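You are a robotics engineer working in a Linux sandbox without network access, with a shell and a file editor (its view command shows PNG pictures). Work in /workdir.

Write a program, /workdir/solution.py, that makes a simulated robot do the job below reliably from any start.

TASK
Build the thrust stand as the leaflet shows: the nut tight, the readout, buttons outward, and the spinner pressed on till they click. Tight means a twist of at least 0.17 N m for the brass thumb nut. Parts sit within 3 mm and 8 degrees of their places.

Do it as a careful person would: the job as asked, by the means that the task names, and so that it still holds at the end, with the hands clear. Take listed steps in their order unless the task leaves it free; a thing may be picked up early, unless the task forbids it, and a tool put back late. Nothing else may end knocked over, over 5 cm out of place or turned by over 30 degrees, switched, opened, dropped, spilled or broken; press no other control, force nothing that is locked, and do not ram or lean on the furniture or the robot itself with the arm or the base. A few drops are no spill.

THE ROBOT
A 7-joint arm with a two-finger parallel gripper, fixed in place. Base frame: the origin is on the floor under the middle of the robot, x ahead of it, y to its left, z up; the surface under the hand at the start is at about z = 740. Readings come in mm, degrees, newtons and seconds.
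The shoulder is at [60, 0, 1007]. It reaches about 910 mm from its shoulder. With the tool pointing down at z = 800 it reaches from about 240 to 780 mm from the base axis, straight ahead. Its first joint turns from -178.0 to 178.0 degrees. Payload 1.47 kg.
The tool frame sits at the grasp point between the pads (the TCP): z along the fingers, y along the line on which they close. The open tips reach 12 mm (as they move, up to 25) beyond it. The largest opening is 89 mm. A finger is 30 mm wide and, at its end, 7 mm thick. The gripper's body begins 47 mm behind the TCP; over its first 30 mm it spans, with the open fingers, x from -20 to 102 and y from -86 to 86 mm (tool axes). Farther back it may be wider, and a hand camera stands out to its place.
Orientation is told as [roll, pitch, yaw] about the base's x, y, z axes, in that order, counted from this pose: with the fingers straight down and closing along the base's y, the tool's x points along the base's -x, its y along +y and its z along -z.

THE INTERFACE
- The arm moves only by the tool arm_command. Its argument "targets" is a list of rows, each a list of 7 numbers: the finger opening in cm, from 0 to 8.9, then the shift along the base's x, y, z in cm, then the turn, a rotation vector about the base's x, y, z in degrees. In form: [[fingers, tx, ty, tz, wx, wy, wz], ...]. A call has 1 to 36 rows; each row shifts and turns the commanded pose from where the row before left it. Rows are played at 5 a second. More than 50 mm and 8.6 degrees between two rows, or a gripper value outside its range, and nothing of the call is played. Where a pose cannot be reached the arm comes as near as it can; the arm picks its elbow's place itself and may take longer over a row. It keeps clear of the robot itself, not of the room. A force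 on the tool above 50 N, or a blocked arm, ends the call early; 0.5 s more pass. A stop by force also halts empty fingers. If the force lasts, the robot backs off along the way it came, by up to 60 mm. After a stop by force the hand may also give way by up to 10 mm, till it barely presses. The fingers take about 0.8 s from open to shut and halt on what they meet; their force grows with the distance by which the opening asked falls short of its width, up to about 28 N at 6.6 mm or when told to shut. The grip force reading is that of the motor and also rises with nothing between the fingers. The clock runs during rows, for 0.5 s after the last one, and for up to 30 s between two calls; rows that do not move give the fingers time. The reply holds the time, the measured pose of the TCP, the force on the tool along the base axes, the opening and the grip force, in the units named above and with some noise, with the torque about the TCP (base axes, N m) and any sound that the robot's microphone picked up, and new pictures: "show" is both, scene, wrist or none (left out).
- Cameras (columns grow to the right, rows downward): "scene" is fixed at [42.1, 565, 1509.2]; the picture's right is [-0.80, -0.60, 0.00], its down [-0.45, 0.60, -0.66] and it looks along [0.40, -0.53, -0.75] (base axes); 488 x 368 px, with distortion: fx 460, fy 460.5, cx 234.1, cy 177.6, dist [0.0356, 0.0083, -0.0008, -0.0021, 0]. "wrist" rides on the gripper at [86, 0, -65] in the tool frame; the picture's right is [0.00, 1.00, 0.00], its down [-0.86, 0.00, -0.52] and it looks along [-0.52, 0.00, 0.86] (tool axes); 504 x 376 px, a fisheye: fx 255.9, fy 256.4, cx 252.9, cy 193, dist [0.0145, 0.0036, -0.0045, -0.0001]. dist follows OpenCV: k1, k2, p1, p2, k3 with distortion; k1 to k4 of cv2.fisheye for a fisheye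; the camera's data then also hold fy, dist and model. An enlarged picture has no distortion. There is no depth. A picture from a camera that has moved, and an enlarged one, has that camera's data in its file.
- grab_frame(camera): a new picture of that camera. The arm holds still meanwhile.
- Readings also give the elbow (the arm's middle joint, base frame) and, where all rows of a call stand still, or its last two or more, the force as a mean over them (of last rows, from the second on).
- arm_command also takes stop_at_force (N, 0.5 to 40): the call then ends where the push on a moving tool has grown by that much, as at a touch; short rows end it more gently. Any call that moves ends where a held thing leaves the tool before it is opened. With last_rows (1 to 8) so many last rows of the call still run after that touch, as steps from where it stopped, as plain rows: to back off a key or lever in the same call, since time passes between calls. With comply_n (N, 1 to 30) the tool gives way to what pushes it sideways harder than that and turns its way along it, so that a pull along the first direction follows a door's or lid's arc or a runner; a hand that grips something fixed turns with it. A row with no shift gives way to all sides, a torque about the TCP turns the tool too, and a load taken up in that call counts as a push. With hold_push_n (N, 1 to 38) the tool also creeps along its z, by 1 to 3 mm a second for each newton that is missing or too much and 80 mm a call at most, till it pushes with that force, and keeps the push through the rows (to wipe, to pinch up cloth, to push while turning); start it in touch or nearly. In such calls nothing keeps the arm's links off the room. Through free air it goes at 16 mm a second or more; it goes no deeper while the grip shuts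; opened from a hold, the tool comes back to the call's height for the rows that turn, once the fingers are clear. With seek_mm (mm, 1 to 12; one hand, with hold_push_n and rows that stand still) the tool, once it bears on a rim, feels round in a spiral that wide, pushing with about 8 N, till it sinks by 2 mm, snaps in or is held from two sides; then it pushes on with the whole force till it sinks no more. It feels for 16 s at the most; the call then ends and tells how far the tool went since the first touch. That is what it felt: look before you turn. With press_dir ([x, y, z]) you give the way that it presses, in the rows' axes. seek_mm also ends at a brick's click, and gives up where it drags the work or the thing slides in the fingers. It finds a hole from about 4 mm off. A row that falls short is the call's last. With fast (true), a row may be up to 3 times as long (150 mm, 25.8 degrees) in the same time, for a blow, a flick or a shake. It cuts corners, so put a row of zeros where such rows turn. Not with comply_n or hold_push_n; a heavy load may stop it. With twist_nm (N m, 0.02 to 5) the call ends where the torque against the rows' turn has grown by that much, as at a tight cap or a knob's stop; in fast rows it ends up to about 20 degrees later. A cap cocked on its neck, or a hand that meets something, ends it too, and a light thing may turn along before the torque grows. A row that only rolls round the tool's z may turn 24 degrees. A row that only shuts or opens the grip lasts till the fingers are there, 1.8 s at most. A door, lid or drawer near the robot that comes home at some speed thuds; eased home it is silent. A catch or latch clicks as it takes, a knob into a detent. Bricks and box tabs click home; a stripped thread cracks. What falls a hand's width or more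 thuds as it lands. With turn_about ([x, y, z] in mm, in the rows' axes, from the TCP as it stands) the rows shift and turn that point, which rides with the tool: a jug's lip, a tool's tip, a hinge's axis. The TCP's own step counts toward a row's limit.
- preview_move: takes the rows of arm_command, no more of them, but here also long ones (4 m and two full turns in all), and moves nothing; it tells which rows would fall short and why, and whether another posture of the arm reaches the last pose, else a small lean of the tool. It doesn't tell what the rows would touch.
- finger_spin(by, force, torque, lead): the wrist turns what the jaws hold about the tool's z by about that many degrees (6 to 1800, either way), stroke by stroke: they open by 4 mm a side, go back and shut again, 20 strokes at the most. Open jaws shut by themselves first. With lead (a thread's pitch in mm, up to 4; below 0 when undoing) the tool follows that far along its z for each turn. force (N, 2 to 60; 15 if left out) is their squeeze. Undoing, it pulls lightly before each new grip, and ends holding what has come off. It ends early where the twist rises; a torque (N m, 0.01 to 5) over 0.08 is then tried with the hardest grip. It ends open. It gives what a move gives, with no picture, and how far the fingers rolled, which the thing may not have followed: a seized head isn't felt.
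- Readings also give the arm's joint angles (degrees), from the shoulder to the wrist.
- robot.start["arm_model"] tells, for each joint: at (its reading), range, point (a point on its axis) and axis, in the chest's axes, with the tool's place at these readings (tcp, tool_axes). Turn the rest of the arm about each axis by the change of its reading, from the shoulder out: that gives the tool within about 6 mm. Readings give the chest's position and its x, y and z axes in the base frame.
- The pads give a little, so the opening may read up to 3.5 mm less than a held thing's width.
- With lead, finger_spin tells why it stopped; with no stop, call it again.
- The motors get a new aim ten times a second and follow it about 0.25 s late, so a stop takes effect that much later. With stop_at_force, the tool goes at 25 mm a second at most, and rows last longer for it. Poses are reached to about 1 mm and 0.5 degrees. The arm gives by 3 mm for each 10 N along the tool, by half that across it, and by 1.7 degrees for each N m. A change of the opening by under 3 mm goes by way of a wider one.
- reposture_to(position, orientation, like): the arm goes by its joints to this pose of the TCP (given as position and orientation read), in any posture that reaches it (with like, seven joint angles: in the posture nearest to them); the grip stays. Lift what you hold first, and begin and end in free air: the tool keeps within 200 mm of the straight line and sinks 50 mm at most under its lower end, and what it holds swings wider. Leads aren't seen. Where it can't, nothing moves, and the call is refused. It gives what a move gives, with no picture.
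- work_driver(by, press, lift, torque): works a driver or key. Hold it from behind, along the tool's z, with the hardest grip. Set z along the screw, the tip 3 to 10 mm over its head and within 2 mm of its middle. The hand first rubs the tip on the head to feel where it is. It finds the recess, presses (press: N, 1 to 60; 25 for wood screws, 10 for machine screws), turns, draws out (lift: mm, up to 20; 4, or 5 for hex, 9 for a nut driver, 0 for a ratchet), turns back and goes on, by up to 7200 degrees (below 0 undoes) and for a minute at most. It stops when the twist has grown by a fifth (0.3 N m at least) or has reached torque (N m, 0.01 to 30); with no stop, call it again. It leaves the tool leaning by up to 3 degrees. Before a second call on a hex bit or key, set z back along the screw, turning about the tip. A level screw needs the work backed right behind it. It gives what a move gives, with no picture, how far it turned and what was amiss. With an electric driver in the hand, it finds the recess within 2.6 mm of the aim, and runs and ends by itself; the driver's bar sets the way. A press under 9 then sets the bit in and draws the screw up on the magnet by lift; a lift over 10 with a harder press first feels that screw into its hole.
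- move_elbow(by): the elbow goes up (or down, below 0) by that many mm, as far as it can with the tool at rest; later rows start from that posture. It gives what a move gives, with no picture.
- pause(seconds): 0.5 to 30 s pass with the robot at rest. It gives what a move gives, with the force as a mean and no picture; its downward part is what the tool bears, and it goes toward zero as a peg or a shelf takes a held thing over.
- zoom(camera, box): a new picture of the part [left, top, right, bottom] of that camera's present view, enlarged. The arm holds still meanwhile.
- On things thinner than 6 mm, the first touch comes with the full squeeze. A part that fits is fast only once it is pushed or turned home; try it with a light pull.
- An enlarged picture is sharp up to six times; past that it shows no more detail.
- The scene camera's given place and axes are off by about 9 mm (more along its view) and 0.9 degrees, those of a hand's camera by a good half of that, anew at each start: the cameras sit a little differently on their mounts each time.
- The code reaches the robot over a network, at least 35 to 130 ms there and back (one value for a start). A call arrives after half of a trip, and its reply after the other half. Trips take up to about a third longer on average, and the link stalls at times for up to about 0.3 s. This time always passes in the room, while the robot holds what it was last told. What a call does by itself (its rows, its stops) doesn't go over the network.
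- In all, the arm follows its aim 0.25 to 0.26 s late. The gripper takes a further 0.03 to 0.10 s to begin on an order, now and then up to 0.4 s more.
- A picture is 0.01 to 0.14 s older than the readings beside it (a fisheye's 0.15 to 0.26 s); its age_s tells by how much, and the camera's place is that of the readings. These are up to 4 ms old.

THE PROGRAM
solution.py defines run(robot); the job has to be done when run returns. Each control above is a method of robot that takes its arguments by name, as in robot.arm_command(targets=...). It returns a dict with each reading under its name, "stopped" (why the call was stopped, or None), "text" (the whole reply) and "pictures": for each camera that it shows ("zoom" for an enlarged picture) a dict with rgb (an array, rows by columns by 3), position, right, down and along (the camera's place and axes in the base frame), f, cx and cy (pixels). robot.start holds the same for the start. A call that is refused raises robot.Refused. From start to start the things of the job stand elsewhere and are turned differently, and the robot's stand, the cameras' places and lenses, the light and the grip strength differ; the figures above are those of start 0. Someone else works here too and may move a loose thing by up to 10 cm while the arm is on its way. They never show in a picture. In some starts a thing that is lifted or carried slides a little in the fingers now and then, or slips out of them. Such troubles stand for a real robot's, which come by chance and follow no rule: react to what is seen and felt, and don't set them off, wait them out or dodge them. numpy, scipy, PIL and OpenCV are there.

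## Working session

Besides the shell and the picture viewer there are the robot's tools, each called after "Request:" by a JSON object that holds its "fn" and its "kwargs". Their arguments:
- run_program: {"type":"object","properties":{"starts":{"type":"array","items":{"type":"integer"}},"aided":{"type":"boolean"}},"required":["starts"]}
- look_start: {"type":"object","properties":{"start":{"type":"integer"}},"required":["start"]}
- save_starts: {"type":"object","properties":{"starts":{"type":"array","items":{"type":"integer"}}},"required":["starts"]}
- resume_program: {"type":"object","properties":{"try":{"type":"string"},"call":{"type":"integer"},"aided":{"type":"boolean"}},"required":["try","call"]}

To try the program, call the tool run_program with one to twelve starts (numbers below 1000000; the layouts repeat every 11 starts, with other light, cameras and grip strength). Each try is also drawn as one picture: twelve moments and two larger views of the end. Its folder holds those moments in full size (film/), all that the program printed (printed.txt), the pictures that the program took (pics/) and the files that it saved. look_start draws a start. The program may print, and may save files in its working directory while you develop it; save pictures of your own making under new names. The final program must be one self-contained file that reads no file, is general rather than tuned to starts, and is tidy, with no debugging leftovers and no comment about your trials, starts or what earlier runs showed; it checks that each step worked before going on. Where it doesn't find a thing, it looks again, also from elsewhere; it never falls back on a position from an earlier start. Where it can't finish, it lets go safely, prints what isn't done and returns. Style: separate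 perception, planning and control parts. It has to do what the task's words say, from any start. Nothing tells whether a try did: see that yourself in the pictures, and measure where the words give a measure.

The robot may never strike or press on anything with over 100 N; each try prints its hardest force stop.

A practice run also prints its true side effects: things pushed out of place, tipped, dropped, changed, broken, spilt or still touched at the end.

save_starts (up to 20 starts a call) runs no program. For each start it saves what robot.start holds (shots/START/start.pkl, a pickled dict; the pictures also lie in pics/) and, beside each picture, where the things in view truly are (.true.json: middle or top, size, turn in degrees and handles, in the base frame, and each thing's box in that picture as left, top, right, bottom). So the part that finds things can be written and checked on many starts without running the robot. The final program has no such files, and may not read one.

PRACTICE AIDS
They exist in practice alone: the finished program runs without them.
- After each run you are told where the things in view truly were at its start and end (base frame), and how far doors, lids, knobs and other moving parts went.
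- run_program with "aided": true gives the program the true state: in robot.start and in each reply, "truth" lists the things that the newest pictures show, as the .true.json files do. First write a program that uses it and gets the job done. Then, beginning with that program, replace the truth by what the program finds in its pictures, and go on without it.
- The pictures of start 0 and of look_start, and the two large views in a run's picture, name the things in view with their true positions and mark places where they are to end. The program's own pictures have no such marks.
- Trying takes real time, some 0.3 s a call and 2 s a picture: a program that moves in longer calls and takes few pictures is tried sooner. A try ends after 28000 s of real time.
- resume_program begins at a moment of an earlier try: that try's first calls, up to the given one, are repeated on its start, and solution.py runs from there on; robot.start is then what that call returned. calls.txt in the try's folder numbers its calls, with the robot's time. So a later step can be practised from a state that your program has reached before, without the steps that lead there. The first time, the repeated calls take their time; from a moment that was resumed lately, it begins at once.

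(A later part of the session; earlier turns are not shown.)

```bash
cd /workdir; cat src/a_head.py src/b_shape.py src/c_kit.py
```

```text
"""Builds the thrust stand of the leaflet with one arm and its wrist camera.

The file has four parts: models (the shapes of the kit, the room and the hand), perception (fits those
shapes to pictures), planning (grips, set-downs and clear ways) and control (motions, fitting, checks).
Lengths are in mm, angles in degrees and forces in N; a pose is a 4 x 4 matrix in the base frame.
"""
from collections import Counter
from contextlib import suppress
from dataclasses import dataclass, field
from functools import cache
from itertools import islice, product

import cv2
import numpy as np
from scipy.spatial import cKDTree
from scipy.spatial.transform import Rotation

# ======================================================================================================
# Geometry
# ======================================================================================================

X, Y, Z = np.eye(3)
TOOL_DOWN = np.diag([-1.0, 1.0, -1.0])


def unit(v):
    v = np.asarray(v, float)
    return v / (np.linalg.norm(v, axis=-1, keepdims=True) + 1e-12)


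def turn(vector):
    """The rotation matrix of a rotation vector in degrees."""
    return Rotation.from_rotvec(np.radians(vector)).as_matrix()


def turn_of(matrix):
    """The rotation vector, in degrees, of a rotation matrix."""
    return Rotation.from_matrix(matrix).as_rotvec(degrees=True)


def pose(rotation=np.eye(3), origin=(0, 0, 0)):
    result = np.eye(4)
    result[:3, :3], result[:3, 3] = rotation, origin
    return result


def inverse(frame):
    return pose(frame[:3, :3].T, -frame[:3, :3].T @ frame[:3, 3])


def apply(frame, points):
    return np.asarray(points, float) @ frame[:3, :3].T + frame[:3, 3]


def shifted(frame, offset):
    return pose(frame[:3, :3], frame[:3, 3] + offset)


def nudged(frame, step, pivot=(0, 0, 0)):
    """The frame after a shift step[:3] and a turn step[3:] about a pivot, all in its own axes."""
    rotation = turn(step[3:])
    return frame @ pose(rotation, step[:3] + pivot - rotation @ pivot)


def angle_between(a, b):
    return float(np.degrees(np.arccos(np.clip(unit(a) @ unit(b), -1, 1))))


def aligning(a, b):
    """The smallest rotation that takes direction a to direction b."""
    axis = np.cross(a, b)
    if np.linalg.norm(axis) < 1e-9:
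        axis = np.cross(a, X if abs(unit(a)[0]) < 0.9 else Y)
    return turn(unit(axis) * angle_between(a, b))


def heading(vector):
    return float(np.degrees(np.arctan2(vector[1], vector[0])))


def wrapped(angle):
    return (angle + 180.0) % 360.0 - 180.0


def facing(angle):
    return np.array([np.cos(np.radians(angle)), np.sin(np.radians(angle)), 0.0])


# ======================================================================================================
# Models
# ======================================================================================================

COLOURS = ("yellow", "orange", "red", "green", "blue", "black", "light")


def rectangle(x, y, length, width):
    return np.array([x, y]) + np.array([[1, -1], [1, 1], [-1, 1], [-1, -1]]) * [length / 2, width / 2]


def circle(x, y, radius, count=16):
    angles = np.arange(count) * 2 * np.pi / count
    return np.array([x, y]) + radius * np.c_[np.cos(angles), np.sin(angles)]


def lifted(outline, z):
    return np.c_[outline, np.full(len(outline), z)]


def box_planes(middle, size):
    """A box as rows (normal, offset) of the planes that bound it."""
    return np.array([np.r_[side * axis, side * axis @ middle + axis @ size / 2]
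                     for axis in (X, Y, Z) for side in (1, -1)])


class Shape:
    """A rigid thing as convex solids, with samples of its edges, curved faces and colours.

    Solids hide what is behind them; bulk only keeps the hand away.
    """

    def __init__(self, spacing):
        self.spacing = spacing
        self.solids, self.bulk, self.edges, self.curved, self.patches = [], [], [], [], []

    def _spread(self, a, b, spacing):
        count = max(1, int(round(np.linalg.norm(b - a) / spacing)))
        return a + (b - a) * ((np.arange(count) + 0.5) / count)[:, None]

    def edge(self, a, b, normal, other_normal):
        a, b = np.asarray(a, float), np.asarray(b, float)
        for point in self._spread(a, b, self.spacing):
            self.edges.append(np.r_[point, unit(b - a), normal, other_normal])

    def mark(self, outline, normal, colour=None):
        """A closed outline drawn on a flat face."""
        normal = unit(normal)
        for a, b in zip(outline, np.roll(outline, -1, 0)):
            self.edge(a, b, normal, normal)
        if colour:
            middle = outline.mean(0)
            spots = middle + 0.45 * (outline[::max(1, len(outline) // 4)] - middle)
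            self.paint(spots, normal, colour)

    def paint(self, points, normal, colour):
        for point in np.atleast_2d(points):
            self.patches.append(np.r_[point, normal, COLOURS.index(colour)])

    def box(self, x, y, length, width, low, high, colour=None, corner=0.0):
        """An upright box whose upright edges are rounded by corner."""
        corners = rectangle(x, y, length - 2 * corner, width - 2 * corner)
        normals = [X, Y, -X, -Y]
        for index, normal in enumerate(normals):
            ends = [np.r_[corners[(index + k) % 4], 0] + corner * normal for k in (0, 1)]
            self.edge(ends[0] + low * Z, ends[1] + low * Z, normal, -Z)
            self.edge(ends[0] + high * Z, ends[1] + high * Z, normal, Z)
            pivot = np.r_[corners[(index + 1) % 4], 0]
            if corner < 1.5:
                following = normals[(index + 1) % 4]
                at = pivot + 0.8 * corner * (normal + following)
                self.edge(at + low * Z, at + high * Z, normal, following)
            else:
                for angle in np.arange(3, 90, 6) + 90 * index:
                    self._curved_line(pivot + corner * facing(angle) + low * Z, (high - low) * Z, facing(angle))
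            if colour:
                for along, up in product((0.15, 0.85), (0.3, 0.7)):
                    spot = ends[0] + along * (ends[1] - ends[0]) + (low + up * (high - low)) * Z
                    self.paint(spot, normal, colour)
        planes = list(box_planes((x, y, (low + high) / 2), (length, width, high - low)))
        for index in range(4 if corner >= 1.5 else 0):
            normal = facing(45 + 90 * index)
            planes.append(np.r_[normal, normal[:2] @ corners[(index + 1) % 4] + corner])
        self.solids.append(np.array(planes))

    def _curved_line(self, start, run, normal):
        for point in self._spread(start, start + run, self.spacing):
            self.curved.append(np.r_[point, normal])

    def lathe(self, x, y, profile, colour=None, rims=(0, -1)):
        """A convex solid of revolution; profile lists (radius, height) upward, rims its visible rings."""
        axis = np.array([x, y, 0.0])
        profile = np.array(profile, float)
        steps = np.diff(profile, axis=0)
        slopes = unit(np.c_[steps[:, 1], -steps[:, 0]])
        planes = [np.r_[Z, profile[-1, 1]], np.r_[-Z, -profile[0, 1]]]
        for (radius, z), step, slope in zip(profile, steps, slopes):
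            for angle in range(0, 360, 6):
                out = facing(angle)
                start, normal = axis + radius * out + z * Z, slope[0] * out + slope[1] * Z
                run = step[0] * out + step[1] * Z
                self._curved_line(start, run, normal)
                if angle % 30 == 0:
                    planes.append(np.r_[normal, normal @ start])
                    if colour and np.linalg.norm(step) > 3:
                        self.paint(start + run / 2, normal, colour)
        self.solids.append(np.array(planes))
        beside = np.r_[[[0, -1]], slopes, [[0, 1]]]
        for index in np.array(rims, int) % len(profile):
            radius, z = profile[index]
            count = max(8, int(round(2 * np.pi * radius / self.spacing)))
            for angle in np.arange(count) * 360 / count:
                out = facing(angle)
                normals = [n[0] * out + n[1] * Z for n in beside[index:index + 2]]
                self.edges.append(np.r_[axis + radius * out + z * Z, facing(angle + 90), normals[0], normals[1]])

    def done(self):
        self.edges = np.array(self.edges).reshape(-1, 12)
        self.curved = np.array(self.curved).reshape(-1, 6)
        self.patches = np.array(self.patches).reshape(-1, 7)
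        self.points = np.r_[self.edges[:, :3], self.curved[::5, :3]]
        self.low, self.high = self.points.min(0), self.points.max(0)
        self.middle = (self.low + self.high) / 2
        self.radius = float(np.linalg.norm(self.points - self.middle, axis=1).max())
        self.planes = np.concatenate(self.solids + self.bulk)
        self.firsts = np.cumsum([0] + [len(planes) for planes in self.solids + self.bulk])[:-1]
        return self

    def distance(self, points):
        """A lower bound on the distance of points, in the shape's frame, from the shape."""
        return np.maximum.reduceat(self.planes[:, :3] @ np.transpose(points) - self.planes[:, 3:], self.firsts).min(0)

    def hides(self, eye, points):
        """Which points lie behind the shape as seen from eye, all in the shape's frame."""
        room = self.planes[:, 3] - 0.3 - self.planes[:, :3] @ eye
        rate = self.planes[:, :3] @ (points - eye).T + 1e-9
        reach = room[:, None] / rate
        enter = np.maximum.reduceat(np.where(rate < 0, reach, 0), self.firsts)
        leave = np.minimum.reduceat(np.where(rate > 0, reach, 1), self.firsts)
        return (np.maximum(enter, 0) < np.minimum(leave, 1))[:len(self.solids)].any(0)

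    def outline(self, eye, samples=None):
        """Points and directions of the edges and silhouettes that show from eye; samples thins them out."""
        edges, curved = self.edges, self.curved
        sight = unit(eye - edges[:, :3])
        edges = edges[np.maximum((sight * edges[:, 6:9]).sum(1), (sight * edges[:, 9:12]).sum(1)) > 0.1]
        sight = unit(eye - curved[:, :3])
        rim = np.abs((sight * curved[:, 3:6]).sum(1)) < 0.055
        points = np.r_[edges[:, :3], curved[rim, :3]]
        tangents = np.r_[edges[:, 3:6], unit(np.cross(curved[rim, 3:6], sight[rim]))]
        if samples and len(points) > samples:
            chosen = np.linspace(0, len(points) - 1, samples).astype(int)
            points, tangents = points[chosen], tangents[chosen]
        shown = ~self.hides(eye, points)
        return points[shown], tangents[shown]

    def colours(self, eye):
        """Points and colour numbers of the patches that show from eye."""
        patches = self.patches[(unit(eye - self.patches[:, :3]) * self.patches[:, 3:6]).sum(1) > 0.3]
        patches = patches[~self.hides(eye, patches[:, :3])]
        return patches[:, :3], patches[:, 6].astype(int)


TABLE_HEIGHT = 740.0
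BASE_THICKNESS = 15.2
BOARD_THICKNESS = 8.0
BOARD_SIZE = (520.0, 280.0)
LEAFLET_LEAN = 28.0
CLUTTER_HEIGHT = 50.0


def base_shape():
    shape = Shape(2.5)
    shape.box(0, 0, 169.0, 119.1, 0, 15.2, corner=3)
    shape.edges, shape.curved = [edge for edge in shape.edges if edge[2] > 1], []
    shape.paint([(x, y, 15.2) for x, y in product((-72, 50, 72), (-20, 10, 45))], Z, "blue")
    shape.box(-20, -34, 60.2, 38.1, 15.2, 17.1)
    shape.paint([(x, y, 17.1) for x, y in product((-44, -20, 4), (-46, -22))], Z, "black")
    shape.box(-32, 22, 39.7, 25.7, 15.2, 27.8, corner=1)
    shape.edges = [edge for edge in shape.edges if edge[11] >= 0]
    shape.paint([(x, y, 27.8) for x, y in product((-47, -30), (14, 30))], Z, "light")
    for x in (-38, -2):
        shape.lathe(x, -34, [(2, 17.1), (2, 25.5), (1.25, 26.8)], rims=(-1,))
    shape.curved = []
    shape.lathe(-40, 22, [(3, 27.8), (3, 60), (2.1, 61)])
    shape.lathe(-21, 22, [(2, 27.8), (2, 35), (1.2, 36.3)], rims=(-1,))
    shape.lathe(24, 22, [(4.4, 23), (4, 27.1)], rims=(-1,))
    return shape.done()


def readout_shape():
    shape = Shape(1.5)
    shape.box(0, 0, 60.1, 38.1, 0, 20, "yellow", corner=3)
    shape.mark(lifted(rectangle(0, 5, 48, 18), 20.3), Z)
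    shape.paint([(-18, 5, 20.3), (-10, 9, 20.3), (-10, 1, 20.3)], Z, "light")
    shape.paint([(x, y, 20) for x, y in product((-26.5, 0, 26.5), (-14, 16.5))], Z, "yellow")
    shape.paint([(x, y, 0) for x, y in product((-25, -10, 10, 25), (-11, 5, 11))], -Z, "yellow")
    shape.mark(lifted(circle(-14, -11, 3.9), 20.5), Z, "red")
    shape.mark(lifted(circle(14, -11, 3.9), 20.5), Z, "black")
    return shape.done()


def cell_shape():
    shape = Shape(1.5)
    shape.box(0, 0, 86, 22, 0, 20, corner=0.3)
    shape.box(32, 0, 10, 10, 20, 30.2)
    shape.mark(lifted(rectangle(7, 0, 21.6, 19), 20.8), Z, "light")
    for (x, radius), (z, normal) in product(((-32, 3.3), (-13, 2.35)), ((20, Z), (0, -Z))):
        shape.mark(lifted(circle(x, 0, radius, 12), z), normal)
    for side in (1, -1):
        for x in (1, 13):
            disc = circle(x, 10, 5.5)
            shape.mark(np.c_[disc[:, 0], np.full(len(disc), 11 * side), disc[:, 1]], side * Y, "black")
    return shape.done()


def nut_shape():
    shape = Shape(1.5)
    shape.lathe(0, 0, [(11.8, 4), (11.8, 14.3), (11.5, 15)], "yellow")
    shape.lathe(0, 0, [(7, 0), (7, 4)], rims=(0,))
    for z, normal in ((15, Z), (0, -Z)):
        shape.mark(lifted(circle(0, 0, 3.2), z), normal)
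    for z, normal in ((15, Z), (4, -Z)):
        shape.paint(lifted(circle(0, 0, 9, 8), z), normal, "yellow")
    return shape.done()


def post_shape():
    shape = Shape(1.5)
    shape.box(0, 0, 21.9, 21.9, 0, 60, "red", corner=0.5)
    shape.box(0, 0, 10, 10, 60, 69)
    shape.mark(lifted(rectangle(0, 0, 10.7, 10.7), 0), -Z)
    for z, normal in ((60, Z), (0, -Z)):
        shape.paint(lifted(rectangle(0, 0, 16, 16), z), normal, "red")
    return shape.done()


def motor_shape():
    shape = Shape(1.5)
    shape.box(0, 0, 30, 30, 0, 13.7, "black")
    shape.lathe(0, 0, [(14, 18), (14, 32), (14, 34.5), (12.9, 37.1)], rims=(1, -1))
    shape.lathe(0, 0, [(2.5, 37.1), (2.5, 54.8), (1.6, 56)], rims=(-1,))
    for angle in range(0, 360, 90):
        shape.mark(lifted(circle(*(9.6 * facing(angle + 45))[:2], 2.35, 10), 37.3), Z)
        shape.paint(9 * facing(angle) + 37.1 * Z, Z, "orange")
    for angle in range(0, 360, 30):
        shape.paint(14 * facing(angle) + 34 * Z, facing(angle), "orange")
    return shape.done()


def propeller_shape():
    shape = Shape(2.0)
    shape.lathe(0, 0, [(7.4, 0), (7.4, 10)], "green")
    shape.mark(lifted(circle(0, 0, 2.75), 10), Z)
    chords = np.array([(7, 3.6), (15, 5.3), (25, 7.7), (35, 8.3), (45, 7.8), (55, 5.9), (63, 2.4)])
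    for blade in (1, -1):
        for side in (1, -1):
            line = np.c_[blade * chords[:, 0], blade * side * chords[:, 1], 5.1 + 0.35 * side * chords[:, 1]]
            for a, b in zip(line, line[1:]):
                shape.edge(a, b, Z, -Z)
        shape.paint([(blade * x, 0, 5.1) for x in (18, 30, 42, 54)], Z, "green")
    shape.bulk += [box_planes((x, 0, 5.1), (45, 17, 6)) for x in (-41, 41)] + [box_planes((0, 0, 5.1), (40, 12, 5))]
    return shape.done()


def spinner_shape():
    shape = Shape(1.0)
    heights = np.linspace(0, 0.99, 12) ** 0.7
    dome = [(10 * np.sqrt(1 - h * h), 9 + 16 * h) for h in heights]
    shape.lathe(0, 0, [(9.8, 0), (10, 7.9)] + dome, "light", rims=(0, 1))
    shape.paint(lifted(circle(0, 0, 4, 4), 23.5), Z, "light")
    return shape.done()


def peg_shape():
    """The peg that holds the propeller ready, with its origin under the propeller's hub."""
    shape = Shape(2.0)
    shape.lathe(0, 0, [(4.5, -4), (4.5, 0)])
    shape.lathe(0, 0, [(2, 0), (2, 10)])
    return shape.done()


def board_shape():
    """The work board, with its origin in the middle of its top."""
    shape = Shape(8.0)
    shape.box(0, 0, *BOARD_SIZE, -BOARD_THICKNESS, 0)
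    return shape.done()


def leaflet_shape():
    """The leaning leaflet, with its origin on the table under the middle of its front edge."""
    shape = Shape(6.0)
    face = pose(turn(X * (90 - LEAFLET_LEAN)), (0, 0, 1))
    normal = face[:3, 2]
    shape.mark(apply(face, lifted(rectangle(0, 148.5, 420, 297), 0)), normal)
    shape.mark(apply(face, lifted(rectangle(0, 139, 400, 260), 0)), normal)
    shape.mark(apply(face, lifted(rectangle(100, 46, 98, 68), 0)), normal)
    lines = [(-200, 96, 200, 96), (-200, 183, 200, 183), (0, 9, 0, 269), (-100, 96, -100, 269), (100, 96, 100, 269)]
    for x0, y0, x1, y1 in lines:
        shape.edge(*apply(face, [(x0, y0, 0), (x1, y1, 0)]), normal, normal)
    shape.paint(apply(face, [(x, y, 0) for x, y in product((-180, -30, 25, 175), (30, 70))]), normal, "light")
    shape.paint(apply(face, [(x, y, 0) for x, y in product((58, 142), (18, 74))]), normal, "blue")
    planes = box_planes((0, 97, 132), (420, 194, 266))
    shape.solids.append(np.r_[planes, [np.r_[normal, normal @ face[:3, 3]]]])
    return shape.done()


@dataclass(frozen=True, eq=False)
class Hold:
    """Two faces of a part that the pads can take.

    It has their normal, their distance, a spot between them, and how far past that the fingertips reach.
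    """
    axis: np.ndarray
    width: float
    spot: tuple
    depth: float
    cost: float = 0.0


@dataclass(frozen=True, eq=False)
class Part:
    """A part of the kit. Its frame has the origin in the middle of its foot, and z up as fitted.

    Its seat is at place in the frame of parent, or of the base. It goes on from entry above that and slides
    down to snug above it; from there it is pressed or screwed home, as fixing says. turns is how many ways
    round it fits, 0 for any. rests are the directions that can be on top when it lies loose, and stands those
    on which it may be put down.
    """
    name: str
    shape: Shape
    colour: str
    parent: object
    place: tuple
    entry: float
    turns: int
    rests: tuple
    stands: tuple
    holds: tuple
    fixing: str = ""
    snug: float = 0.0


def round_holds(width, spot, depth):
    return tuple(Hold(facing(angle), width, spot, depth) for angle in range(0, 180, 30))


BASE, PEG, BOARD, LEAFLET = base_shape(), peg_shape(), board_shape(), leaflet_shape()
READOUT = Part("readout", readout_shape(), "yellow", None, (-20, -34, 17.5), entry=9.5, turns=1,
               rests=(Z, Y, -Y, X, -X, -Z), stands=(Z, Y, -Y), fixing="click", snug=5.0,
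               holds=(Hold(Y, 38, (0, 0, 11), 6), Hold(X, 60, (0, 0, 11), 6, 10), Hold(Z, 20, (0, 12, 10), 5, 20)))
CELL = Part("load cell", cell_shape(), "", None, (-8, 22, 28), entry=33, turns=1,
            rests=(Z, Y, -Y, -Z, X, -X), stands=(Z, Y, -Y, X, -X),
            holds=(Hold(Y, 22, (-24, 0, 11), 6), Hold(Y, 22, (-14, 0, 11), 6, 5), Hold(Y, 22, (0, 0, 11), 6, 10),
                   Hold(Y, 22, (20, 0, 11), 6, 25), Hold(X, 86, (0, 0, 10), 6, 30), Hold(Z, 20, (-24, 0, 10), 6, 20)))
NUT = Part("thumb nut", nut_shape(), "yellow", None, (-40, 22, 48), entry=13, turns=0,
           rests=(Z, -Z, X), stands=(Z, X), fixing="screw", snug=6.0,
           holds=round_holds(24, (0, 0, 9), 5) + (Hold(Z, 15, (0, 0, 7.5), 6, 20),))
POST = Part("motor post", post_shape(), "red", CELL, (32, 0, 20), entry=11, turns=4,
            rests=(Z, X), stands=(Z,),
            holds=tuple(Hold(axis, 22, (0, 0, z), 10, cost) for axis in (X, Y) for z, cost in ((45, 0), (28, 8))))
MOTOR = Part("motor", motor_shape(), "orange", POST, (0, 0, 60), entry=10, turns=4,
             rests=(Z, X), stands=(Z,),
             holds=tuple(Hold(axis, width, (0, 0, z), depth, cost) for axis in (X, Y)
                         for width, z, depth, cost in ((30, 8, 4.5, 0), (28, 27, 7, 12))))
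PROPELLER = Part("propeller", propeller_shape(), "green", MOTOR, (0, 0, 37.7), entry=18.5, turns=2,
                 rests=(Z,), stands=(Z,), holds=(Hold(Y, 14.8, (0, 0, 6), 4),))
SPINNER = Part("spinner", spinner_shape(), "white", MOTOR, (0, 0, 48.2), entry=8, turns=0,
               rests=(Z, X), stands=(Z,), fixing="click", snug=1.0, holds=round_holds(20, (0, 0, 7), 4.5))
STEPS = (READOUT, CELL, NUT, POST, MOTOR, PROPELLER, SPINNER)
BEARS_ON = {NUT: CELL, PROPELLER: MOTOR, SPINNER: PROPELLER}
BLADE_GRIP, BLADE_WIDTH = 37.0, 16.5
SLIDING_FORCE = 9.0
CLICK_FORCE = 27.0
NUT_PITCH = 1.0
NUT_TORQUE = 0.26

MAX_OPENING = 89.0
CAMERA_TILT = 31.15
CAMERA_IN_TOOL = pose(turn(-Y * CAMERA_TILT) @ turn(Z * 90), (86.3, 0, -64.45))


def tip_reach(opening):
    """How far the fingertips reach beyond the TCP; the fingers swing on links 55 mm long."""
    return 12 + np.sqrt(55 ** 2 - (opening / 2 - 9) ** 2) - 42.04


def finger_boxes(opening):
    """The fingers as (middle, size) boxes in the tool's frame."""
    tip = tip_reach(opening)
    sections = [(30, 0, 7, tip - 17, tip), (30, 0, 14, tip - 28, tip - 17), (38, 1, 24, tip - 48, tip - 28),
                (40, 4, 42, -47, tip - 48)]
    return [((0, side * (opening / 2 + (inner + outer) / 2), (back + front) / 2), (width, outer - inner, front - back))
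            for width, inner, outer, back, front in sections for side in (1, -1)]


@cache
def fingers_shape(opening):
    """The fingers, a little enlarged, as something that hides what lies behind it."""
    shape = Shape(50.0)
    for (x, y, z), (length, width, height) in finger_boxes(opening):
        shape.box(x, y, length + 2, width + 2, z - height / 2 - 1, z + height / 2 + 1)
    return shape.done()


BODY_BOXES = [((0, 0, -74), (40, 172, 54)), ((0, 0, -114), (80, 120, 74)), ((83, 0, -74), (42, 40, 54)),
              ((65, 0, -120), (60, 40, 60))]
LINK_RADIUS = 62.0


def box_surface(middle, size, spacing):
    lines = [np.linspace(-0.5, 0.5, 1 + int(np.ceil(length / spacing))) for length in size]
    points = np.array(list(product(*lines)))
    return middle + size * points[np.abs(points).max(1) == 0.5]


@cache
def hand_points(opening):
    """Points on the hand in the tool's frame, and the room that each of them needs."""
    fingers = finger_boxes(opening)
    groups = [(fingers[:4], 5, 0.0), (fingers[4:], 10, 2.0), (BODY_BOXES, 18, 4.0)]
    sets = [(box_surface(middle, np.array(size), spacing), room) for boxes, spacing, room in groups
            for middle, size in boxes]
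    return np.concatenate([points for points, _ in sets]), np.concatenate([[room] * len(p) for p, room in sets])
```

```bash
cd /workdir; sed -n 1,330p src/d_see.py
```

```text
# ======================================================================================================
# Perception
# ======================================================================================================

def ramp(value, zero, one):
    return np.clip((value - zero) / (one - zero), 0, 1)


def colour_maps(rgb):
    """For each of COLOURS, how much each pixel is of that colour, from 0 to 1."""
    hue, saturation, value = cv2.split(cv2.cvtColor(cv2.GaussianBlur(rgb, (0, 0), 0.7) / 255, cv2.COLOR_RGB2HSV))

    def near(middle, width, paleness=0.35):
        vivid = ramp(saturation, paleness, 1.4 * paleness) * ramp(value, 0.08, 0.16)
        return ramp(np.abs(wrapped(hue - middle)), width + 5, width) * vivid

    return np.stack([near(45, 10), near(28, 10), near(-2, 12), near(105, 30), near(212, 18, 0.23),
                     ramp(value, 0.33, 0.23), ramp(saturation, 0.35, 0.25) * ramp(value, 0.3, 0.45)])


def unhidden(eye, points, blockers):
    """Which points can be seen from eye past the (shape, pose) pairs of blockers."""
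    seen = np.ones(len(points), bool)
    rays = points - eye
    lengths = (rays * rays).sum(1)
    for shape, frame in blockers:
        offset = apply(frame, shape.middle) - eye
        nearest = rays * np.clip(rays @ offset / lengths, 0, 1)[:, None] - offset
        close = seen & ((nearest * nearest).sum(1) < shape.radius ** 2)
        if close.any():
            local = inverse(frame)
            seen[close] = ~shape.hides(apply(local, eye), apply(local, points[close]))
    return seen


@dataclass
class Rig:
    """The true wrist camera as seen from the place that the robot gives for it."""
    correction: np.ndarray = field(default_factory=pose)


def given_tool(picture):
    """The tool's pose as it follows from the place that the robot gives for a wrist picture."""
    axes = Rotation.from_matrix(np.c_[picture["right"], picture["down"], picture["along"]]).as_matrix()
    return pose(axes, picture["position"]) @ inverse(CAMERA_IN_TOOL)


class View:
    """One enlarged picture of the wrist camera."""

    def __init__(self, picture, rig, opening):
        self.rgb = picture["rgb"].astype(np.float32)
        self.f, self.centre = picture["f"], np.array([picture["cx"], picture["cy"]])
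        self.tool, self.rig = given_tool(picture), rig
        self.given = self.tool @ CAMERA_IN_TOOL
        self.size = np.array(self.rgb.shape[1::-1])
        self.fingers = fingers_shape(round(opening))
        self._cache = {}

    @property
    def frame(self):
        return self.given @ self.rig.correction

    @property
    def eye(self):
        return self.frame[:3, 3]

    def _cached(self, key, make):
        if key not in self._cache:
            self._cache[key] = make()
        return self._cache[key]

    def project(self, points):
        """Pixels and depths of points."""
        local = apply(inverse(self.frame), points)
        depth = np.maximum(local[..., 2], 1.0)
        return local[..., :2] / depth[..., None] * self.f + self.centre, depth

    def sample(self, image, points, shifts):
        """The values of an image of this view at points, a row for each shift of them."""
        frame = self.frame
        points, shifts = (np.float32(some @ frame[:3, :3]) for some in (points - frame[:3, 3], shifts))
        x, y, depth = (shifts[:, None, axis] + points[:, axis] for axis in range(3))
        scale = np.float32(self.f) / np.maximum(depth, 1)
        return cv2.remap(image, x * scale + float(self.centre[0]), y * scale + float(self.centre[1]), cv2.INTER_LINEAR)

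    def rays(self, pixels):
        flat = (np.asarray(pixels, float) - self.centre) / self.f
        return unit(np.concatenate([flat, np.ones_like(flat[..., :1])], -1) @ self.frame[:3, :3].T)

    def on_level(self, pixels, z):
        """Where the rays of pixels meet the level z."""
        rays = self.rays(pixels)
        return self.eye + rays * ((z - self.eye[2]) / np.minimum(rays[..., 2:], -1e-3))

    def scale(self, point):
        """Pixels for each mm at a point."""
        return self.f / float(self.project(point)[1])

    def inside(self, pixels):
        return ((pixels > 3) & (pixels < self.size - 4)).all(-1)

    def sees(self, points, blockers=()):
        """Which points are in the picture and behind neither the fingers nor a (shape, pose) of blockers."""
        points = np.atleast_2d(points)
        pixels = self.project(points)[0]
        seen = self.inside(pixels)
        if np.any(seen):
            seen[seen] = unhidden(self.eye, points[seen], [(self.fingers, self.tool)] + list(blockers))
        return seen

    def blurred(self, sigma):
        sigma = round(sigma, 1)
        return self._cached(("blurred", sigma), lambda: cv2.GaussianBlur(self.rgb, (0, 0), sigma))

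    @property
    def colours(self):
        return self._cached("colours", lambda: colour_maps(self.rgb))

    def edge_field(self, sigma):
        """Thin edges, spread by sigma pixels: their strength, and their doubled direction as a vector."""
        sigma = 1.3 ** round(np.log(max(sigma, 0.9)) / np.log(1.3))
        thin = self._cached("edges", self._thin_edges)
        return self._cached(("field", sigma), lambda: cv2.GaussianBlur(thin, (0, 0), sigma) * (2.5 * sigma))

    def corners(self, sigma):
        """How strongly edges of more than one direction meet within about sigma pixels."""
        field = cv2.GaussianBlur(self._cached("edges", self._thin_edges), (0, 0), sigma) * sigma
        return field[..., 0] - np.hypot(field[..., 1], field[..., 2])

    def bumps(self, radius):
        """How much whiter a round spot of about radius pixels is than what lies around it on every side."""
        disc = cv2.getStructuringElement(cv2.MORPH_ELLIPSE, (2 * round(0.4 * radius) + 1,) * 2)
        body, reach = cv2.morphologyEx(self.blurred(0.7).min(2), cv2.MORPH_OPEN, disc), round(1.7 * radius)
        ends = [np.round(reach * (1 + facing(angle)[:2])).astype(int).tolist() for angle in range(0, 360, 45)]
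        spokes = [cv2.line(np.zeros((2 * reach + 1,) * 2, np.uint8), (reach, reach), end, 1) for end in ends]
        around = np.max([cv2.erode(body, spoke) for spoke in spokes], 0)
        return cv2.GaussianBlur(np.sqrt((body - around) / (body + 20)), (0, 0), 0.5 * radius)

    def _thin_edges(self):
        image = self.blurred(1.0)
        dx, dy = (cv2.Sobel(image, cv2.CV_32F, *order, scale=1 / 8) for order in ((1, 0), (0, 1)))
        xx, yy, xy = (dx * dx).sum(2), (dy * dy).sum(2), (dx * dy).sum(2)
        angle = np.arctan2(2 * xy, xx - yy) / 2
        slope = np.sqrt(np.hypot(xx - yy, 2 * xy))
        columns, rows = np.meshgrid(*(np.arange(n, dtype=np.float32) for n in self.size))
        ahead, astern = (cv2.remap(slope, columns + s * np.cos(angle), rows + s * np.sin(angle), cv2.INTER_LINEAR)
                         for s in (1, -1))
        strength = ramp(slope, 2.5, 9) * (slope >= ahead) * (slope > astern)
        return np.dstack([strength, strength * np.cos(2 * angle), strength * np.sin(2 * angle)]).astype(np.float32)


def agreement(shape, frame, views, blur, shifts=np.zeros((1, 3)), samples=90, blockers=()):
    """How well the views show a shape at a pose, from 0 to 1, for each shift of that pose.

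    blur is how far, in mm, an edge may lie from where it is expected.
    """
    edge_sum, edge_count = np.zeros(len(shifts)), 0
    colour_sum, colour_count = np.zeros((len(COLOURS), len(shifts))), np.zeros((len(COLOURS), 1))
    middle = apply(frame, shape.middle)
    for view in views:
        eye = apply(inverse(frame), view.eye)
        (points, tangents), (spots, kinds) = shape.outline(eye, samples), shape.colours(eye)
        points, tangents, spots = apply(frame, points), tangents @ frame[:3, :3].T, apply(frame, spots)
        edges_seen, spots_seen = np.split(view.sees(np.r_[points, spots], blockers), [len(points)])
        if edges_seen.any():
            points, tangents = points[edges_seen], tangents[edges_seen]
            u, v = unit(view.project(points + 0.1 * tangents)[0] - view.project(points)[0]).T.astype(np.float32)
            found = view.sample(view.edge_field(blur * view.scale(middle)), points, shifts)
            edge_sum += np.clip(found[..., 1] * (v * v - u * u) - found[..., 2] * (2 * u * v), 0, 1).sum(1)
            edge_count += len(points)
        for kind in np.unique(kinds[spots_seen]):
            these = spots[spots_seen & (kinds == kind)]
            colour_sum[kind] += view.sample(view.colours[kind], these, shifts).sum(1)
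            colour_count[kind] += len(these)
    weight = np.minimum(colour_count, 6)
    shares = 0.1 + 0.9 * colour_sum / np.maximum(colour_count, 1)
    colour = np.exp((weight * np.log(shares)).sum(0) / (weight.sum() + 1))
    return edge_sum / (edge_count + 0.15 * samples) * colour ** 0.7


def match_edges(shape, frame, view, reach, blockers=()):
    """Finds the picture's edges within about reach mm of a shape's outline.

    Gives the outline's points, the normals of the planes through the eye and the edges found, the points'
    distances from those planes, and weights.
    """
    points, tangents = shape.outline(apply(inverse(frame), view.eye))
    points, tangents = apply(frame, points), tangents @ frame[:3, :3].T
    seen = view.sees(points, blockers)
    if not seen.any():
        return np.zeros((0, 3)), np.zeros((0, 3)), np.zeros(0), np.zeros(0)
    points, tangents = points[seen], tangents[seen]
    pixels, depth = view.project(points)
    along = unit(view.project(points + 0.1 * tangents)[0] - pixels)
    across = along[:, ::-1] * (-1, 1)
    step = max(0.5, reach * view.f / np.median(depth) / 10)
    steps = np.arange(-12, 13)
    profile = 0
    for aside in (-2, 0, 2):
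        at = (pixels + aside * step * along)[:, None] + step * steps[:, None] * across[:, None]
        at = at.astype(np.float32)
        profile = profile + cv2.remap(view.blurred(max(0.6, 0.7 * step)), at[..., 0], at[..., 1], cv2.INTER_LINEAR,
                                      borderMode=cv2.BORDER_REPLICATE) / 3
    slope = np.linalg.norm(profile[:, 2:] - profile[:, :-2], axis=2)
    before, here, after = slope[:, :-2], slope[:, 1:-1], slope[:, 2:]
    merit = np.sqrt(here) * (here >= after) * (here > before) * np.exp(-0.5 * (steps[2:-2] / 6) ** 2)
    best = (np.arange(len(points)), merit.argmax(1))
    fraction = 0.5 * (before - after)[best] / np.minimum((before - 2 * here + after)[best], -1e-6)
    found = pixels + (step * (steps[2:-2][best[1]] + np.clip(fraction, -1, 1)))[:, None] * across
    normals = unit(np.cross(view.rays(found), view.rays(found + along)))
    return points, normals, ((points - view.eye) * normals).sum(1), ramp(here[best], 4, 20) * (merit[best] > 0)


def _motion_rows(points, normals, frame):
    """How the distances grow as the points shift along, and turn about, the axes of a frame."""
    axes = frame[:3, :3]
    return np.c_[normals @ axes, np.radians(np.cross(points - frame[:3, 3], normals)) @ axes]


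def _robust_step(rows, distances, weights, reach, stiffness, so_far):
    """The least-squares step that passes over stray edges, with springs that resist the whole way so far."""
    step = np.zeros(rows.shape[1])
    for spread in (0.6, 0.45, 0.3, 0.25, 0.25):
        kept = weights / (1 + ((distances + rows @ step) / (spread * reach)) ** 2) ** 2
        normal = rows.T @ (rows * kept[:, None]) + np.diag(stiffness + 0.05)
        step = -np.linalg.solve(normal, rows.T @ (kept * distances) + stiffness * so_far)
    return step


SURE = 0.55
FAR = 30.0
UNKNOWN_HEADROOM = 290.0
STAND_HEADROOM = 200.0
LOOSE_HEADROOM = 88.0
CARRY_HEADROOM = 44.0
GROUND_ALLOWANCE = 3.5
FREE = np.zeros(6)
LEVEL = np.array([0, 0, 0, 1e4, 1e4, 0])
SLIDING = np.array([0, 0, 1e4, 1e4, 1e4, 0])


def refine(shape, frame, views, reaches, stiffness=FREE, axes=np.eye(3), blockers=()):
    """Moves a pose till the shape's outline lies on the edges of the views; stiffness is along axes."""
    so_far = np.zeros(6)
    for reach in reaches:
        pivot = pose(axes, apply(frame, shape.middle))
        matches = [match_edges(shape, frame, view, reach, blockers) for view in views]
        points, normals, distances, weights = (np.concatenate(column) for column in zip(*matches))
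        step = _robust_step(_motion_rows(points, normals, pivot), distances, weights, reach, stiffness, so_far)
        frame = nudged(pivot, step) @ inverse(pivot) @ frame
        so_far += step
    return frame


def grid(reach, step, heights=(0,)):
    line = np.arange(-round(reach / step), round(reach / step) + 1) * step
    return np.array([(x, y, z) for x in line for y in line for z in heights], float)


def best_shift(shape, frame, views, blur, shifts, blockers=()):
    """The best agreement among shifts of a pose, and that pose."""
    scores = agreement(shape, frame, views, blur, shifts, blockers=blockers)
    return float(scores.max()), shifted(frame, shifts[scores.argmax()])


def ranked(results):
    return sorted(results, key=lambda result: -result[0])


def quality(shape, frame, views, blockers=(), blur=0.6):
    """The agreement of a fitted pose, with its edges held to about half a millimetre."""
    return float(agreement(shape, frame, views, blur, samples=250, blockers=blockers)[0])


def turned_about(frame, pivot, rotation):
    return pose(rotation, pivot - rotation @ pivot) @ frame


def calibrate(rig, base, views):
    """Corrects the camera's mount from views of the level base, and gives the base's pose."""
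    fits = []
    for view in views:
        shifts = grid(15, 1.5) @ view.frame[:3, :3].T
        fit = best_shift(BASE, base, [view], 2.0, shifts)[1]
        fits.append(refine(BASE, fit, [view], (4, 3, 2, 1.5, 1.2), np.array([0, 0, 0, 1, 1, 1.0])))
    for reach in (1.5, 1.2, 0.8, 0.8):
        matches = []
        for view, fit in zip(views, fits):
            points, normals, _, weights = match_edges(BASE, fit, view, reach)
            matches.append((apply(inverse(fit), points), normals @ view.frame[:3, :3], weights))
        for spread in (12, 4, reach):
            rows, distances = [], []
            for view, (points, normals, _) in zip(views, matches):
                points, normals = apply(base, points), normals @ view.frame[:3, :3].T
                rows.append(np.c_[_motion_rows(points, normals, base), -_motion_rows(points, normals, view.frame)])
                distances.append(((points - view.eye) * normals).sum(1))
            weights = np.concatenate([match[2] for match in matches])
            step = _robust_step(np.vstack(rows), np.concatenate(distances), weights, spread,
                                np.r_[LEVEL, FREE], np.zeros(12))
            base, rig.correction = nudged(base, step[:6]), nudged(rig.correction, step[6:])
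        fits = [base] * len(views)
    return turned_about(base, base[:3, 3], aligning(base[:3, 2], Z))


class Floor:
    """A level grid over all that the arm can reach, onto which pictures are laid."""
    STEP = 5.0

    def __init__(self, views, z, blockers=()):
        xs, ys = np.arange(100, 1100, self.STEP), np.arange(-900, 900, self.STEP)
        self.points = np.dstack(np.meshgrid(xs, ys, indexing="ij") + (np.full((len(xs), len(ys)), float(z)),))
        flat = self.points.reshape(-1, 3)
        self.views = views
        self.seen = [view.sees(flat, blockers).reshape(self.points.shape[:2]) for view in views]
        self.pixels = [view.project(self.points)[0].astype(np.float32) for view in views]

    def mean(self, image_of):
        """The mean over the views of image_of(view, pixels for each mm)."""
        total = 0
        for view, seen, pixels in zip(self.views, self.seen, self.pixels):
            image = image_of(view, view.scale(view.on_level(view.size / 2, self.points[0, 0, 2])))
            total = total + seen * cv2.remap(image, pixels[..., 0], pixels[..., 1], cv2.INTER_LINEAR)
        return total / (np.sum(self.seen, 0) + 0.2)

    def colour(self, name, spread):
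        index = COLOURS.index(name)
        return self.mean(lambda view, scale: cv2.GaussianBlur(view.colours[index], (0, 0), spread * scale))

    def peaks(self, scores, apart, least):
```

```bash
cd /workdir; sed -n 331,620p src/d_see.py
```

```text
        """The (score, point) of the local maxima of scores, the highest first."""
        size = 2 * int(apart / self.STEP) + 1
        top = (scores >= cv2.dilate(scores, np.ones((size, size), np.uint8))) & (scores > least)
        return ranked(zip(scores[top], self.points[top]))


def nearest_views(views, point, count, blockers=()):
    """Up to count views that show a point, those that show it best first."""
    around = point + grid(12, 12)
    merits = [(view.sees(around, blockers).mean() * view.scale(point), index) for index, view in enumerate(views)]
    return [views[index] for merit, index in ranked(merits)[:count] if merit > 0]


def find_base(views, table):
    """The pose of the base, found by its blue plate, or None."""
    floor, fits = Floor(views, table + 23), []
    for _, spot in floor.peaks(floor.colour("blue", 45), 100, 0.15)[:2]:
        near = nearest_views(views, spot, 4)
        starts = [pose(turn(Z * yaw), (spot[0], spot[1], table + BOARD_THICKNESS)) for yaw in range(0, 360, 6)]
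        frame = ranked(best_shift(BASE, start, near, 4, grid(36, 4)) for start in starts)[0][1]
        frame = refine(BASE, frame, near, (9, 7, 5, 4), LEVEL)
        fits.append((quality(BASE, frame, near, blur=3), frame))
    fits = ranked(fits)
    return fits[0][1] if fits and fits[0][0] > 0.25 else None


def settle_flat(shape, frame, z, views, blockers):
    """The (quality, pose) of a big thing that stands level at a height, near a pose."""
    frame = shifted(frame, Z * (z - frame[2, 3]))
    turns = [turned_about(frame, apply(frame, shape.middle), turn(Z * yaw)) for yaw in (-2, -1, 0, 1, 2)]
    frame = ranked(best_shift(shape, start, views, 2.5, grid(20, 2.5), blockers) for start in turns)[0][1]
    frame = refine(shape, frame, views, (5, 3, 2), SLIDING, blockers=blockers)
    return quality(shape, frame, views, blockers, blur=2), frame


def find_flat(shape, starts, views, reach, blockers):
    """The (quality, pose) of a big thing that stands level within reach of one of the starts."""
    results = ranked(best_shift(shape, start, views, 7, grid(reach, 9), blockers) for start in starts)
    return ranked(settle_flat(shape, frame, frame[2, 3], views, blockers) for _, frame in results[:3])[0]


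def find_board(views, base):
    starts = [base @ pose(turn(Z * yaw)) for yaw in range(-12, 13, 3)]
    return find_flat(BOARD, starts, views, 90, [(BASE, base)])[1]


def find_leaflet(views, base):
    """The pose of the leaflet, which leans behind the board, or None."""
    places = product(range(-20, 21, 4), (-120, 0, 120))
    starts = [base @ pose(turn(Z * yaw), (x, 250, -BOARD_THICKNESS)) for yaw, x in places]
    score, frame = find_flat(LEAFLET, starts, views, 100, ())
    return frame if score > 0.2 else None


def find_clutter(views, table, blockers):
    """The points of the table that are covered by coloured things too big to be parts of the kit."""
    floor = Floor(views, table + CLUTTER_HEIGHT / 2, blockers)
    cover = floor.mean(lambda view, _: view.colours[:COLOURS.index("blue")].max(0))
    discs = [cv2.getStructuringElement(cv2.MORPH_ELLIPSE, (size, size)) for size in (3, 13)]
    mask = cv2.morphologyEx((cover > 0.4).astype(np.uint8), cv2.MORPH_CLOSE, discs[0])
    for contour in cv2.findContours(mask, cv2.RETR_EXTERNAL, cv2.CHAIN_APPROX_SIMPLE)[0]:
        cv2.drawContours(mask, [contour], 0, 1, cv2.FILLED)
    points = floor.points[cv2.morphologyEx(mask, cv2.MORPH_OPEN, discs[1]) > 0]
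    return cKDTree(points[:, :2]) if len(points) else None


def likely_spots(part, floor):
    """The (score, point) where a part may lie, the likeliest first: by its colour, else by edges alone."""
    spread = 0.5 * part.shape.radius
    if part.colour == "white":
        scores = floor.mean(lambda view, scale: view.bumps(part.shape.high[0] * scale))
    elif part.colour:
        scores = floor.colour(part.colour, spread)
    else:
        scores = floor.mean(lambda view, scale: np.sqrt(np.abs(view.corners(max(spread * 0.7, 9) * scale))))
    return floor.peaks(scores, 20, 0.03)


def resting(shape, up, yaw, point):
    """The pose of a shape that lies with its direction up on top, its middle over a point of a surface."""
    rotation = turn(Z * yaw) @ aligning(up, Z)
    middle = rotation @ shape.middle
    return pose(rotation, (point[0] - middle[0], point[1] - middle[1], point[2] - (shape.points @ up).min()))


def rest_of(part, frame):
    """The direction of the part, in its own frame, that would be on top if it lay level."""
    up = frame[2, :3]
    if part.turns == 0 and abs(up[2]) < 0.7:
        return unit(up * (1, 1, 0))
    return max((X, -X, Y, -Y, Z, -Z), key=lambda direction: direction @ up)


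def levelled(part, frame):
    """The pose turned about the part's middle till it lies level."""
    return turned_about(frame, apply(frame, part.shape.middle), aligning(frame[:3, :3] @ rest_of(part, frame), Z))


def rough_poses(part, point, levels, views, reach, blockers, rests):
    """(Agreement, pose) of a part that rests on one of levels within reach of a point, the best first."""
    shape, results = part.shape, []
    blur = float(np.clip(shape.radius / 9, 1.5, 3))
    shifts = grid(reach, 1.3 * blur, np.subtract(levels, levels[0]))
    for up in rests:
        span = 360 if abs(up[2]) < 0.99 else 360 / part.turns if part.turns else 1
        for yaw in np.arange(0, span, 10 if shape.radius > 25 else 15):
            frame = resting(shape, up, yaw, (point[0], point[1], levels[0]))
            results.append(best_shift(shape, frame, views, blur, shifts, blockers))
    return ranked(results)


def polish(part, frame, views, blockers, reaches=(3, 2, 1.3, 0.8, 0.8)):
    """Fits a part both level and freely, and gives the quality and pose of the one that the views bear out."""
    free = refine(part.shape, frame, views, reaches, blockers=blockers)
    level = refine(part.shape, levelled(part, free), views, reaches[1:], LEVEL, blockers=blockers)
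    free_quality, level_quality = (quality(part.shape, fit, views, blockers) for fit in (free, level))
    return (free_quality, free) if free_quality > level_quality + 0.05 else (level_quality, level)


def exact_pose(part, rough, views, blockers):
    """The best (quality, pose) that grows out of rough poses when the part may also lie aslant."""
    shape, seeds, fits = part.shape, [], []
    for _, frame in rough:
        if len(seeds) < 4 and all(np.linalg.norm(turn_of(frame[:3, :3] @ s[:3, :3].T)) > 25 for s in seeds):
            seeds.append(frame)
    blur = float(np.clip(shape.radius / 15, 1, 1.5))
    shifts = grid(3.5 * blur, 1.2 * blur, np.arange(-3, 4) * 1.2 * blur)
    for seed in seeds:
        leans = [turned_about(seed, apply(seed, shape.middle), turn(lean)) for lean in grid(12, 12)]
        fits.append(ranked(best_shift(shape, lean, views, blur, shifts, blockers) for lean in leans)[0])
    fits = ranked(fits)
    return ranked(polish(part, frame, views, blockers) for score, frame in fits if score > 0.75 * fits[0][0])[0]


@dataclass
class Scene:
    """What is known of the work place.

    places holds the poses of the parts that have been seen; headroom is the height over the table that
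    the hand keeps on its way, for the sake of what has not been seen or has been moved since.
    """
    table: float = TABLE_HEIGHT
    base: np.ndarray = None
    board: np.ndarray = None
    leaflet: np.ndarray = None
    peg: np.ndarray = None
    clutter: cKDTree = None
    headroom: float = UNKNOWN_HEADROOM
    places: dict = field(default_factory=dict)
    fitted: list = field(default_factory=list)

    def things(self, skip=None):
        """The (shape, pose) of all that stands on the board or the table."""
        things = [(BASE, self.base), (LEAFLET, self.leaflet), (PEG, self.peg)]
        things += [(part.shape, frame) for part, frame in self.places.items() if part is not skip]
        return [thing for thing in things if thing[1] is not None]

    def middle(self, part):
        return apply(self.places[part], part.shape.middle)

    def levels(self, part, point, radius):
        """The heights at which a part may rest within radius of a point."""
        if self.is_over_seat(part, point, 12) and point[2] > self.seats(part)[0][2, 3]:
            return list(self.seats(part)[0][2, 3] + np.arange(0, part.entry + 2, 4.0))
        decks = [(other.shape, self.places[other], 20.0) for other in (CELL, READOUT) if other in self.fitted]
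        levels, covered = [], False
        for shape, frame, top in decks + [(BASE, self.base, BASE_THICKNESS), (BOARD, self.board, 0.0)]:
            outside = np.max(np.abs(apply(inverse(frame), point) - shape.middle)[:2] - (shape.high - shape.middle)[:2])
            if outside < radius and not covered:
                levels.append(frame[2, 3] + top)
            covered |= outside < -radius
        return levels + [self.table] * (not covered)

    def over_levels(self, part, frame):
        """How far a part's lowest point is over each of the levels on which it may rest."""
        lowest = apply(frame, part.shape.points)[:, 2].min()
        return [lowest - level for level in self.levels(part, apply(frame, part.shape.middle), part.shape.radius)]

    def clearance(self, points, radii=0.0, skip=None):
        """The least room, up to FAR, between balls and all but the part skip.

        The table and the board count as a little farther off, since a light touch of them does no harm.
        """
        radii = np.broadcast_to(radii, len(points))
        least = min(FAR, (points[:, 2] - radii).min() - self.table + GROUND_ALLOWANCE)
        for shape, frame in self.things(skip) + [(BOARD, self.board)] * (self.board is not None):
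            local = apply(inverse(frame), points)
            near = np.maximum(shape.low - local, local - shape.high).max(1) < FAR + radii
            if near.any():
                room = (shape.distance(local[near]) - radii[near]).min()
                least = min(least, room + GROUND_ALLOWANCE * (shape is BOARD))
        above = points[:, 2] - radii - self.table - CLUTTER_HEIGHT
        low = above < FAR
        if self.clutter is not None and low.any():
            aside = self.clutter.query(points[low, :2], distance_upper_bound=FAR + LINK_RADIUS)[0] - radii[low]
            least = min(least, np.maximum(aside, above[low]).min())
        return float(least)

    def seats(self, part):
        """The poses at which a part sits right, on its parent as that was last seen."""
        carrier = self.base if part.parent is None else self.places[part.parent]
        rotation = carrier[:3, :3] if part.turns == 4 else self.base[:3, :3]
        count = part.turns or 12
        return [pose(rotation @ turn(Z * 360 * index / count), apply(carrier, part.place)) for index in range(count)]

    def is_over_seat(self, part, point, within):
        """Whether a point is over or under the middle of a part's seat, once that seat has been built."""
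        if part.parent is not None and part.parent not in self.fitted:
            return False
        return np.linalg.norm((apply(self.seats(part)[0], part.shape.middle) - point)[:2]) < within

    def nearest_seat(self, part, frame):
        return min(self.seats(part), key=lambda seat: angle_between(seat[:3, 0], frame[:3, 0]))

    def misfit(self, part):
        """How far a part is from its seat: sideways, upward, in degrees of tilt and in degrees of twist."""
        frame = self.places[part]
        seat = self.nearest_seat(part, frame)
        offset, twist = (frame - seat)[:3, 3], angle_between(frame[:3, 0], seat[:3, 0]) * (part.turns > 0)
        return float(np.linalg.norm(offset[:2])), float(offset[2]), angle_between(frame[:3, 2], Z), twist

    def is_taken(self, point, part):
        """Whether a known thing that could be mistaken for a part stands at a point."""
        if self.clutter is not None and self.clutter.query(point[:2])[0] < 10:
            return True
        unlike = [other.shape for other in self.fitted if part.colour and other.colour != part.colour]
        return any(shape.distance(apply(inverse(frame), [point - 8 * Z]))[0] < 6
                   for shape, frame in self.things(part) if shape is not BASE and shape not in unlike)


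def sight_part(part, floor, scene, tried=()):
    """The (merit, pose) of the best match for a part in wide views, away from the points tried."""
    blockers = scene.things(part)
    spots = [(score, spot) for score, spot in likely_spots(part, floor)
             if not scene.is_taken(spot, part) and all(np.linalg.norm((spot - point)[:2]) > 25 for point in tried)]
    best = (0.0, None)
    for score, spot in spots[:4 if part.colour else 8]:
        views, trust = nearest_views(floor.views, spot, 3, blockers), (score / spots[0][0]) ** 0.5 if part.colour else 1
        fit = fit_part(part, spot, 10 + 0.25 * part.shape.radius, views, scene, 0.75 * best[0] / trust)
        best = ranked([best, (trust * fit[0], fit[1])])[0]
        if best[0] > SURE:
            break
    return best


def fit_part(part, point, reach, views, scene, least=0.0):
    """The best (quality, pose) of a part that rests within reach of a point; it is tried upright first."""
    blockers, levels = scene.things(part), scene.levels(part, point, part.shape.radius + reach)
    best = (0.0, None)
    for rests in (part.rests[:1], part.rests[1:]):
        rough = rough_poses(part, point, levels, views, reach, blockers, rests)
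        if rough and rough[0][0] > max(least, 0.75 * best[0], 0.12):
            fit = exact_pose(part, rough, views, blockers)
            best = fit if fit[0] > 1.1 * best[0] else best
        if best[0] > SURE:
            break
    return best


def grounded(part, frame, views, scene):
    """The pose of a loose part, set exactly on the level that it stands on."""
    gap, lean = min(scene.over_levels(part, frame), key=abs), angle_between(frame[2, :3], rest_of(part, frame))
    if abs(gap) > 2.5 or lean > 0.5 or scene.is_over_seat(part, apply(frame, part.shape.middle), 12):
        return frame
    return refine(part.shape, shifted(frame, -gap * Z), views, (1.3, 0.8, 0.8), SLIDING, blockers=scene.things(part))


def held_pose(part, expected, view, anywhere=False):
    """The (quality, pose) of a part between the pads that has sagged a little, or that may have slid anywhere.

    One view hardly tells a shift along the line of sight, so a small shift is put down to gravity.
    """
    shape, across = part.shape, view.tool[:3, 1]
    ahead = unit(np.cross(across, Z))
    axes, pad = np.c_[ahead, across, np.cross(ahead, across)], apply(view.tool, Z * 18)
    if anywhere:
        starts = [turned_about(expected, pad, turn(across * angle)) for angle in range(-30, 31, 3)]
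        shifts = grid(18, 1.2)[:, [0, 2, 1]]
    else:
        starts = [expected @ pose(turn(Z * angle)) for angle in (range(-12, 13, 2) if part is PROPELLER else [0])]
        shifts = np.outer(np.arange(-6, 2.1, 0.5), Z)
    start = ranked(best_shift(shape, start, [view], 1.0, shifts @ axes.T) for start in starts)[0][1]
    stiffness = np.array([0.05 if anywhere else 8.0, 0.5, 0.05, 0.5, 0.1, 0.5])
    fit = refine(shape, start, [view], (2, 1.5, 1.5, 1.2, 1, 1), stiffness, axes)
    return quality(shape, fit, [view]), fit
```

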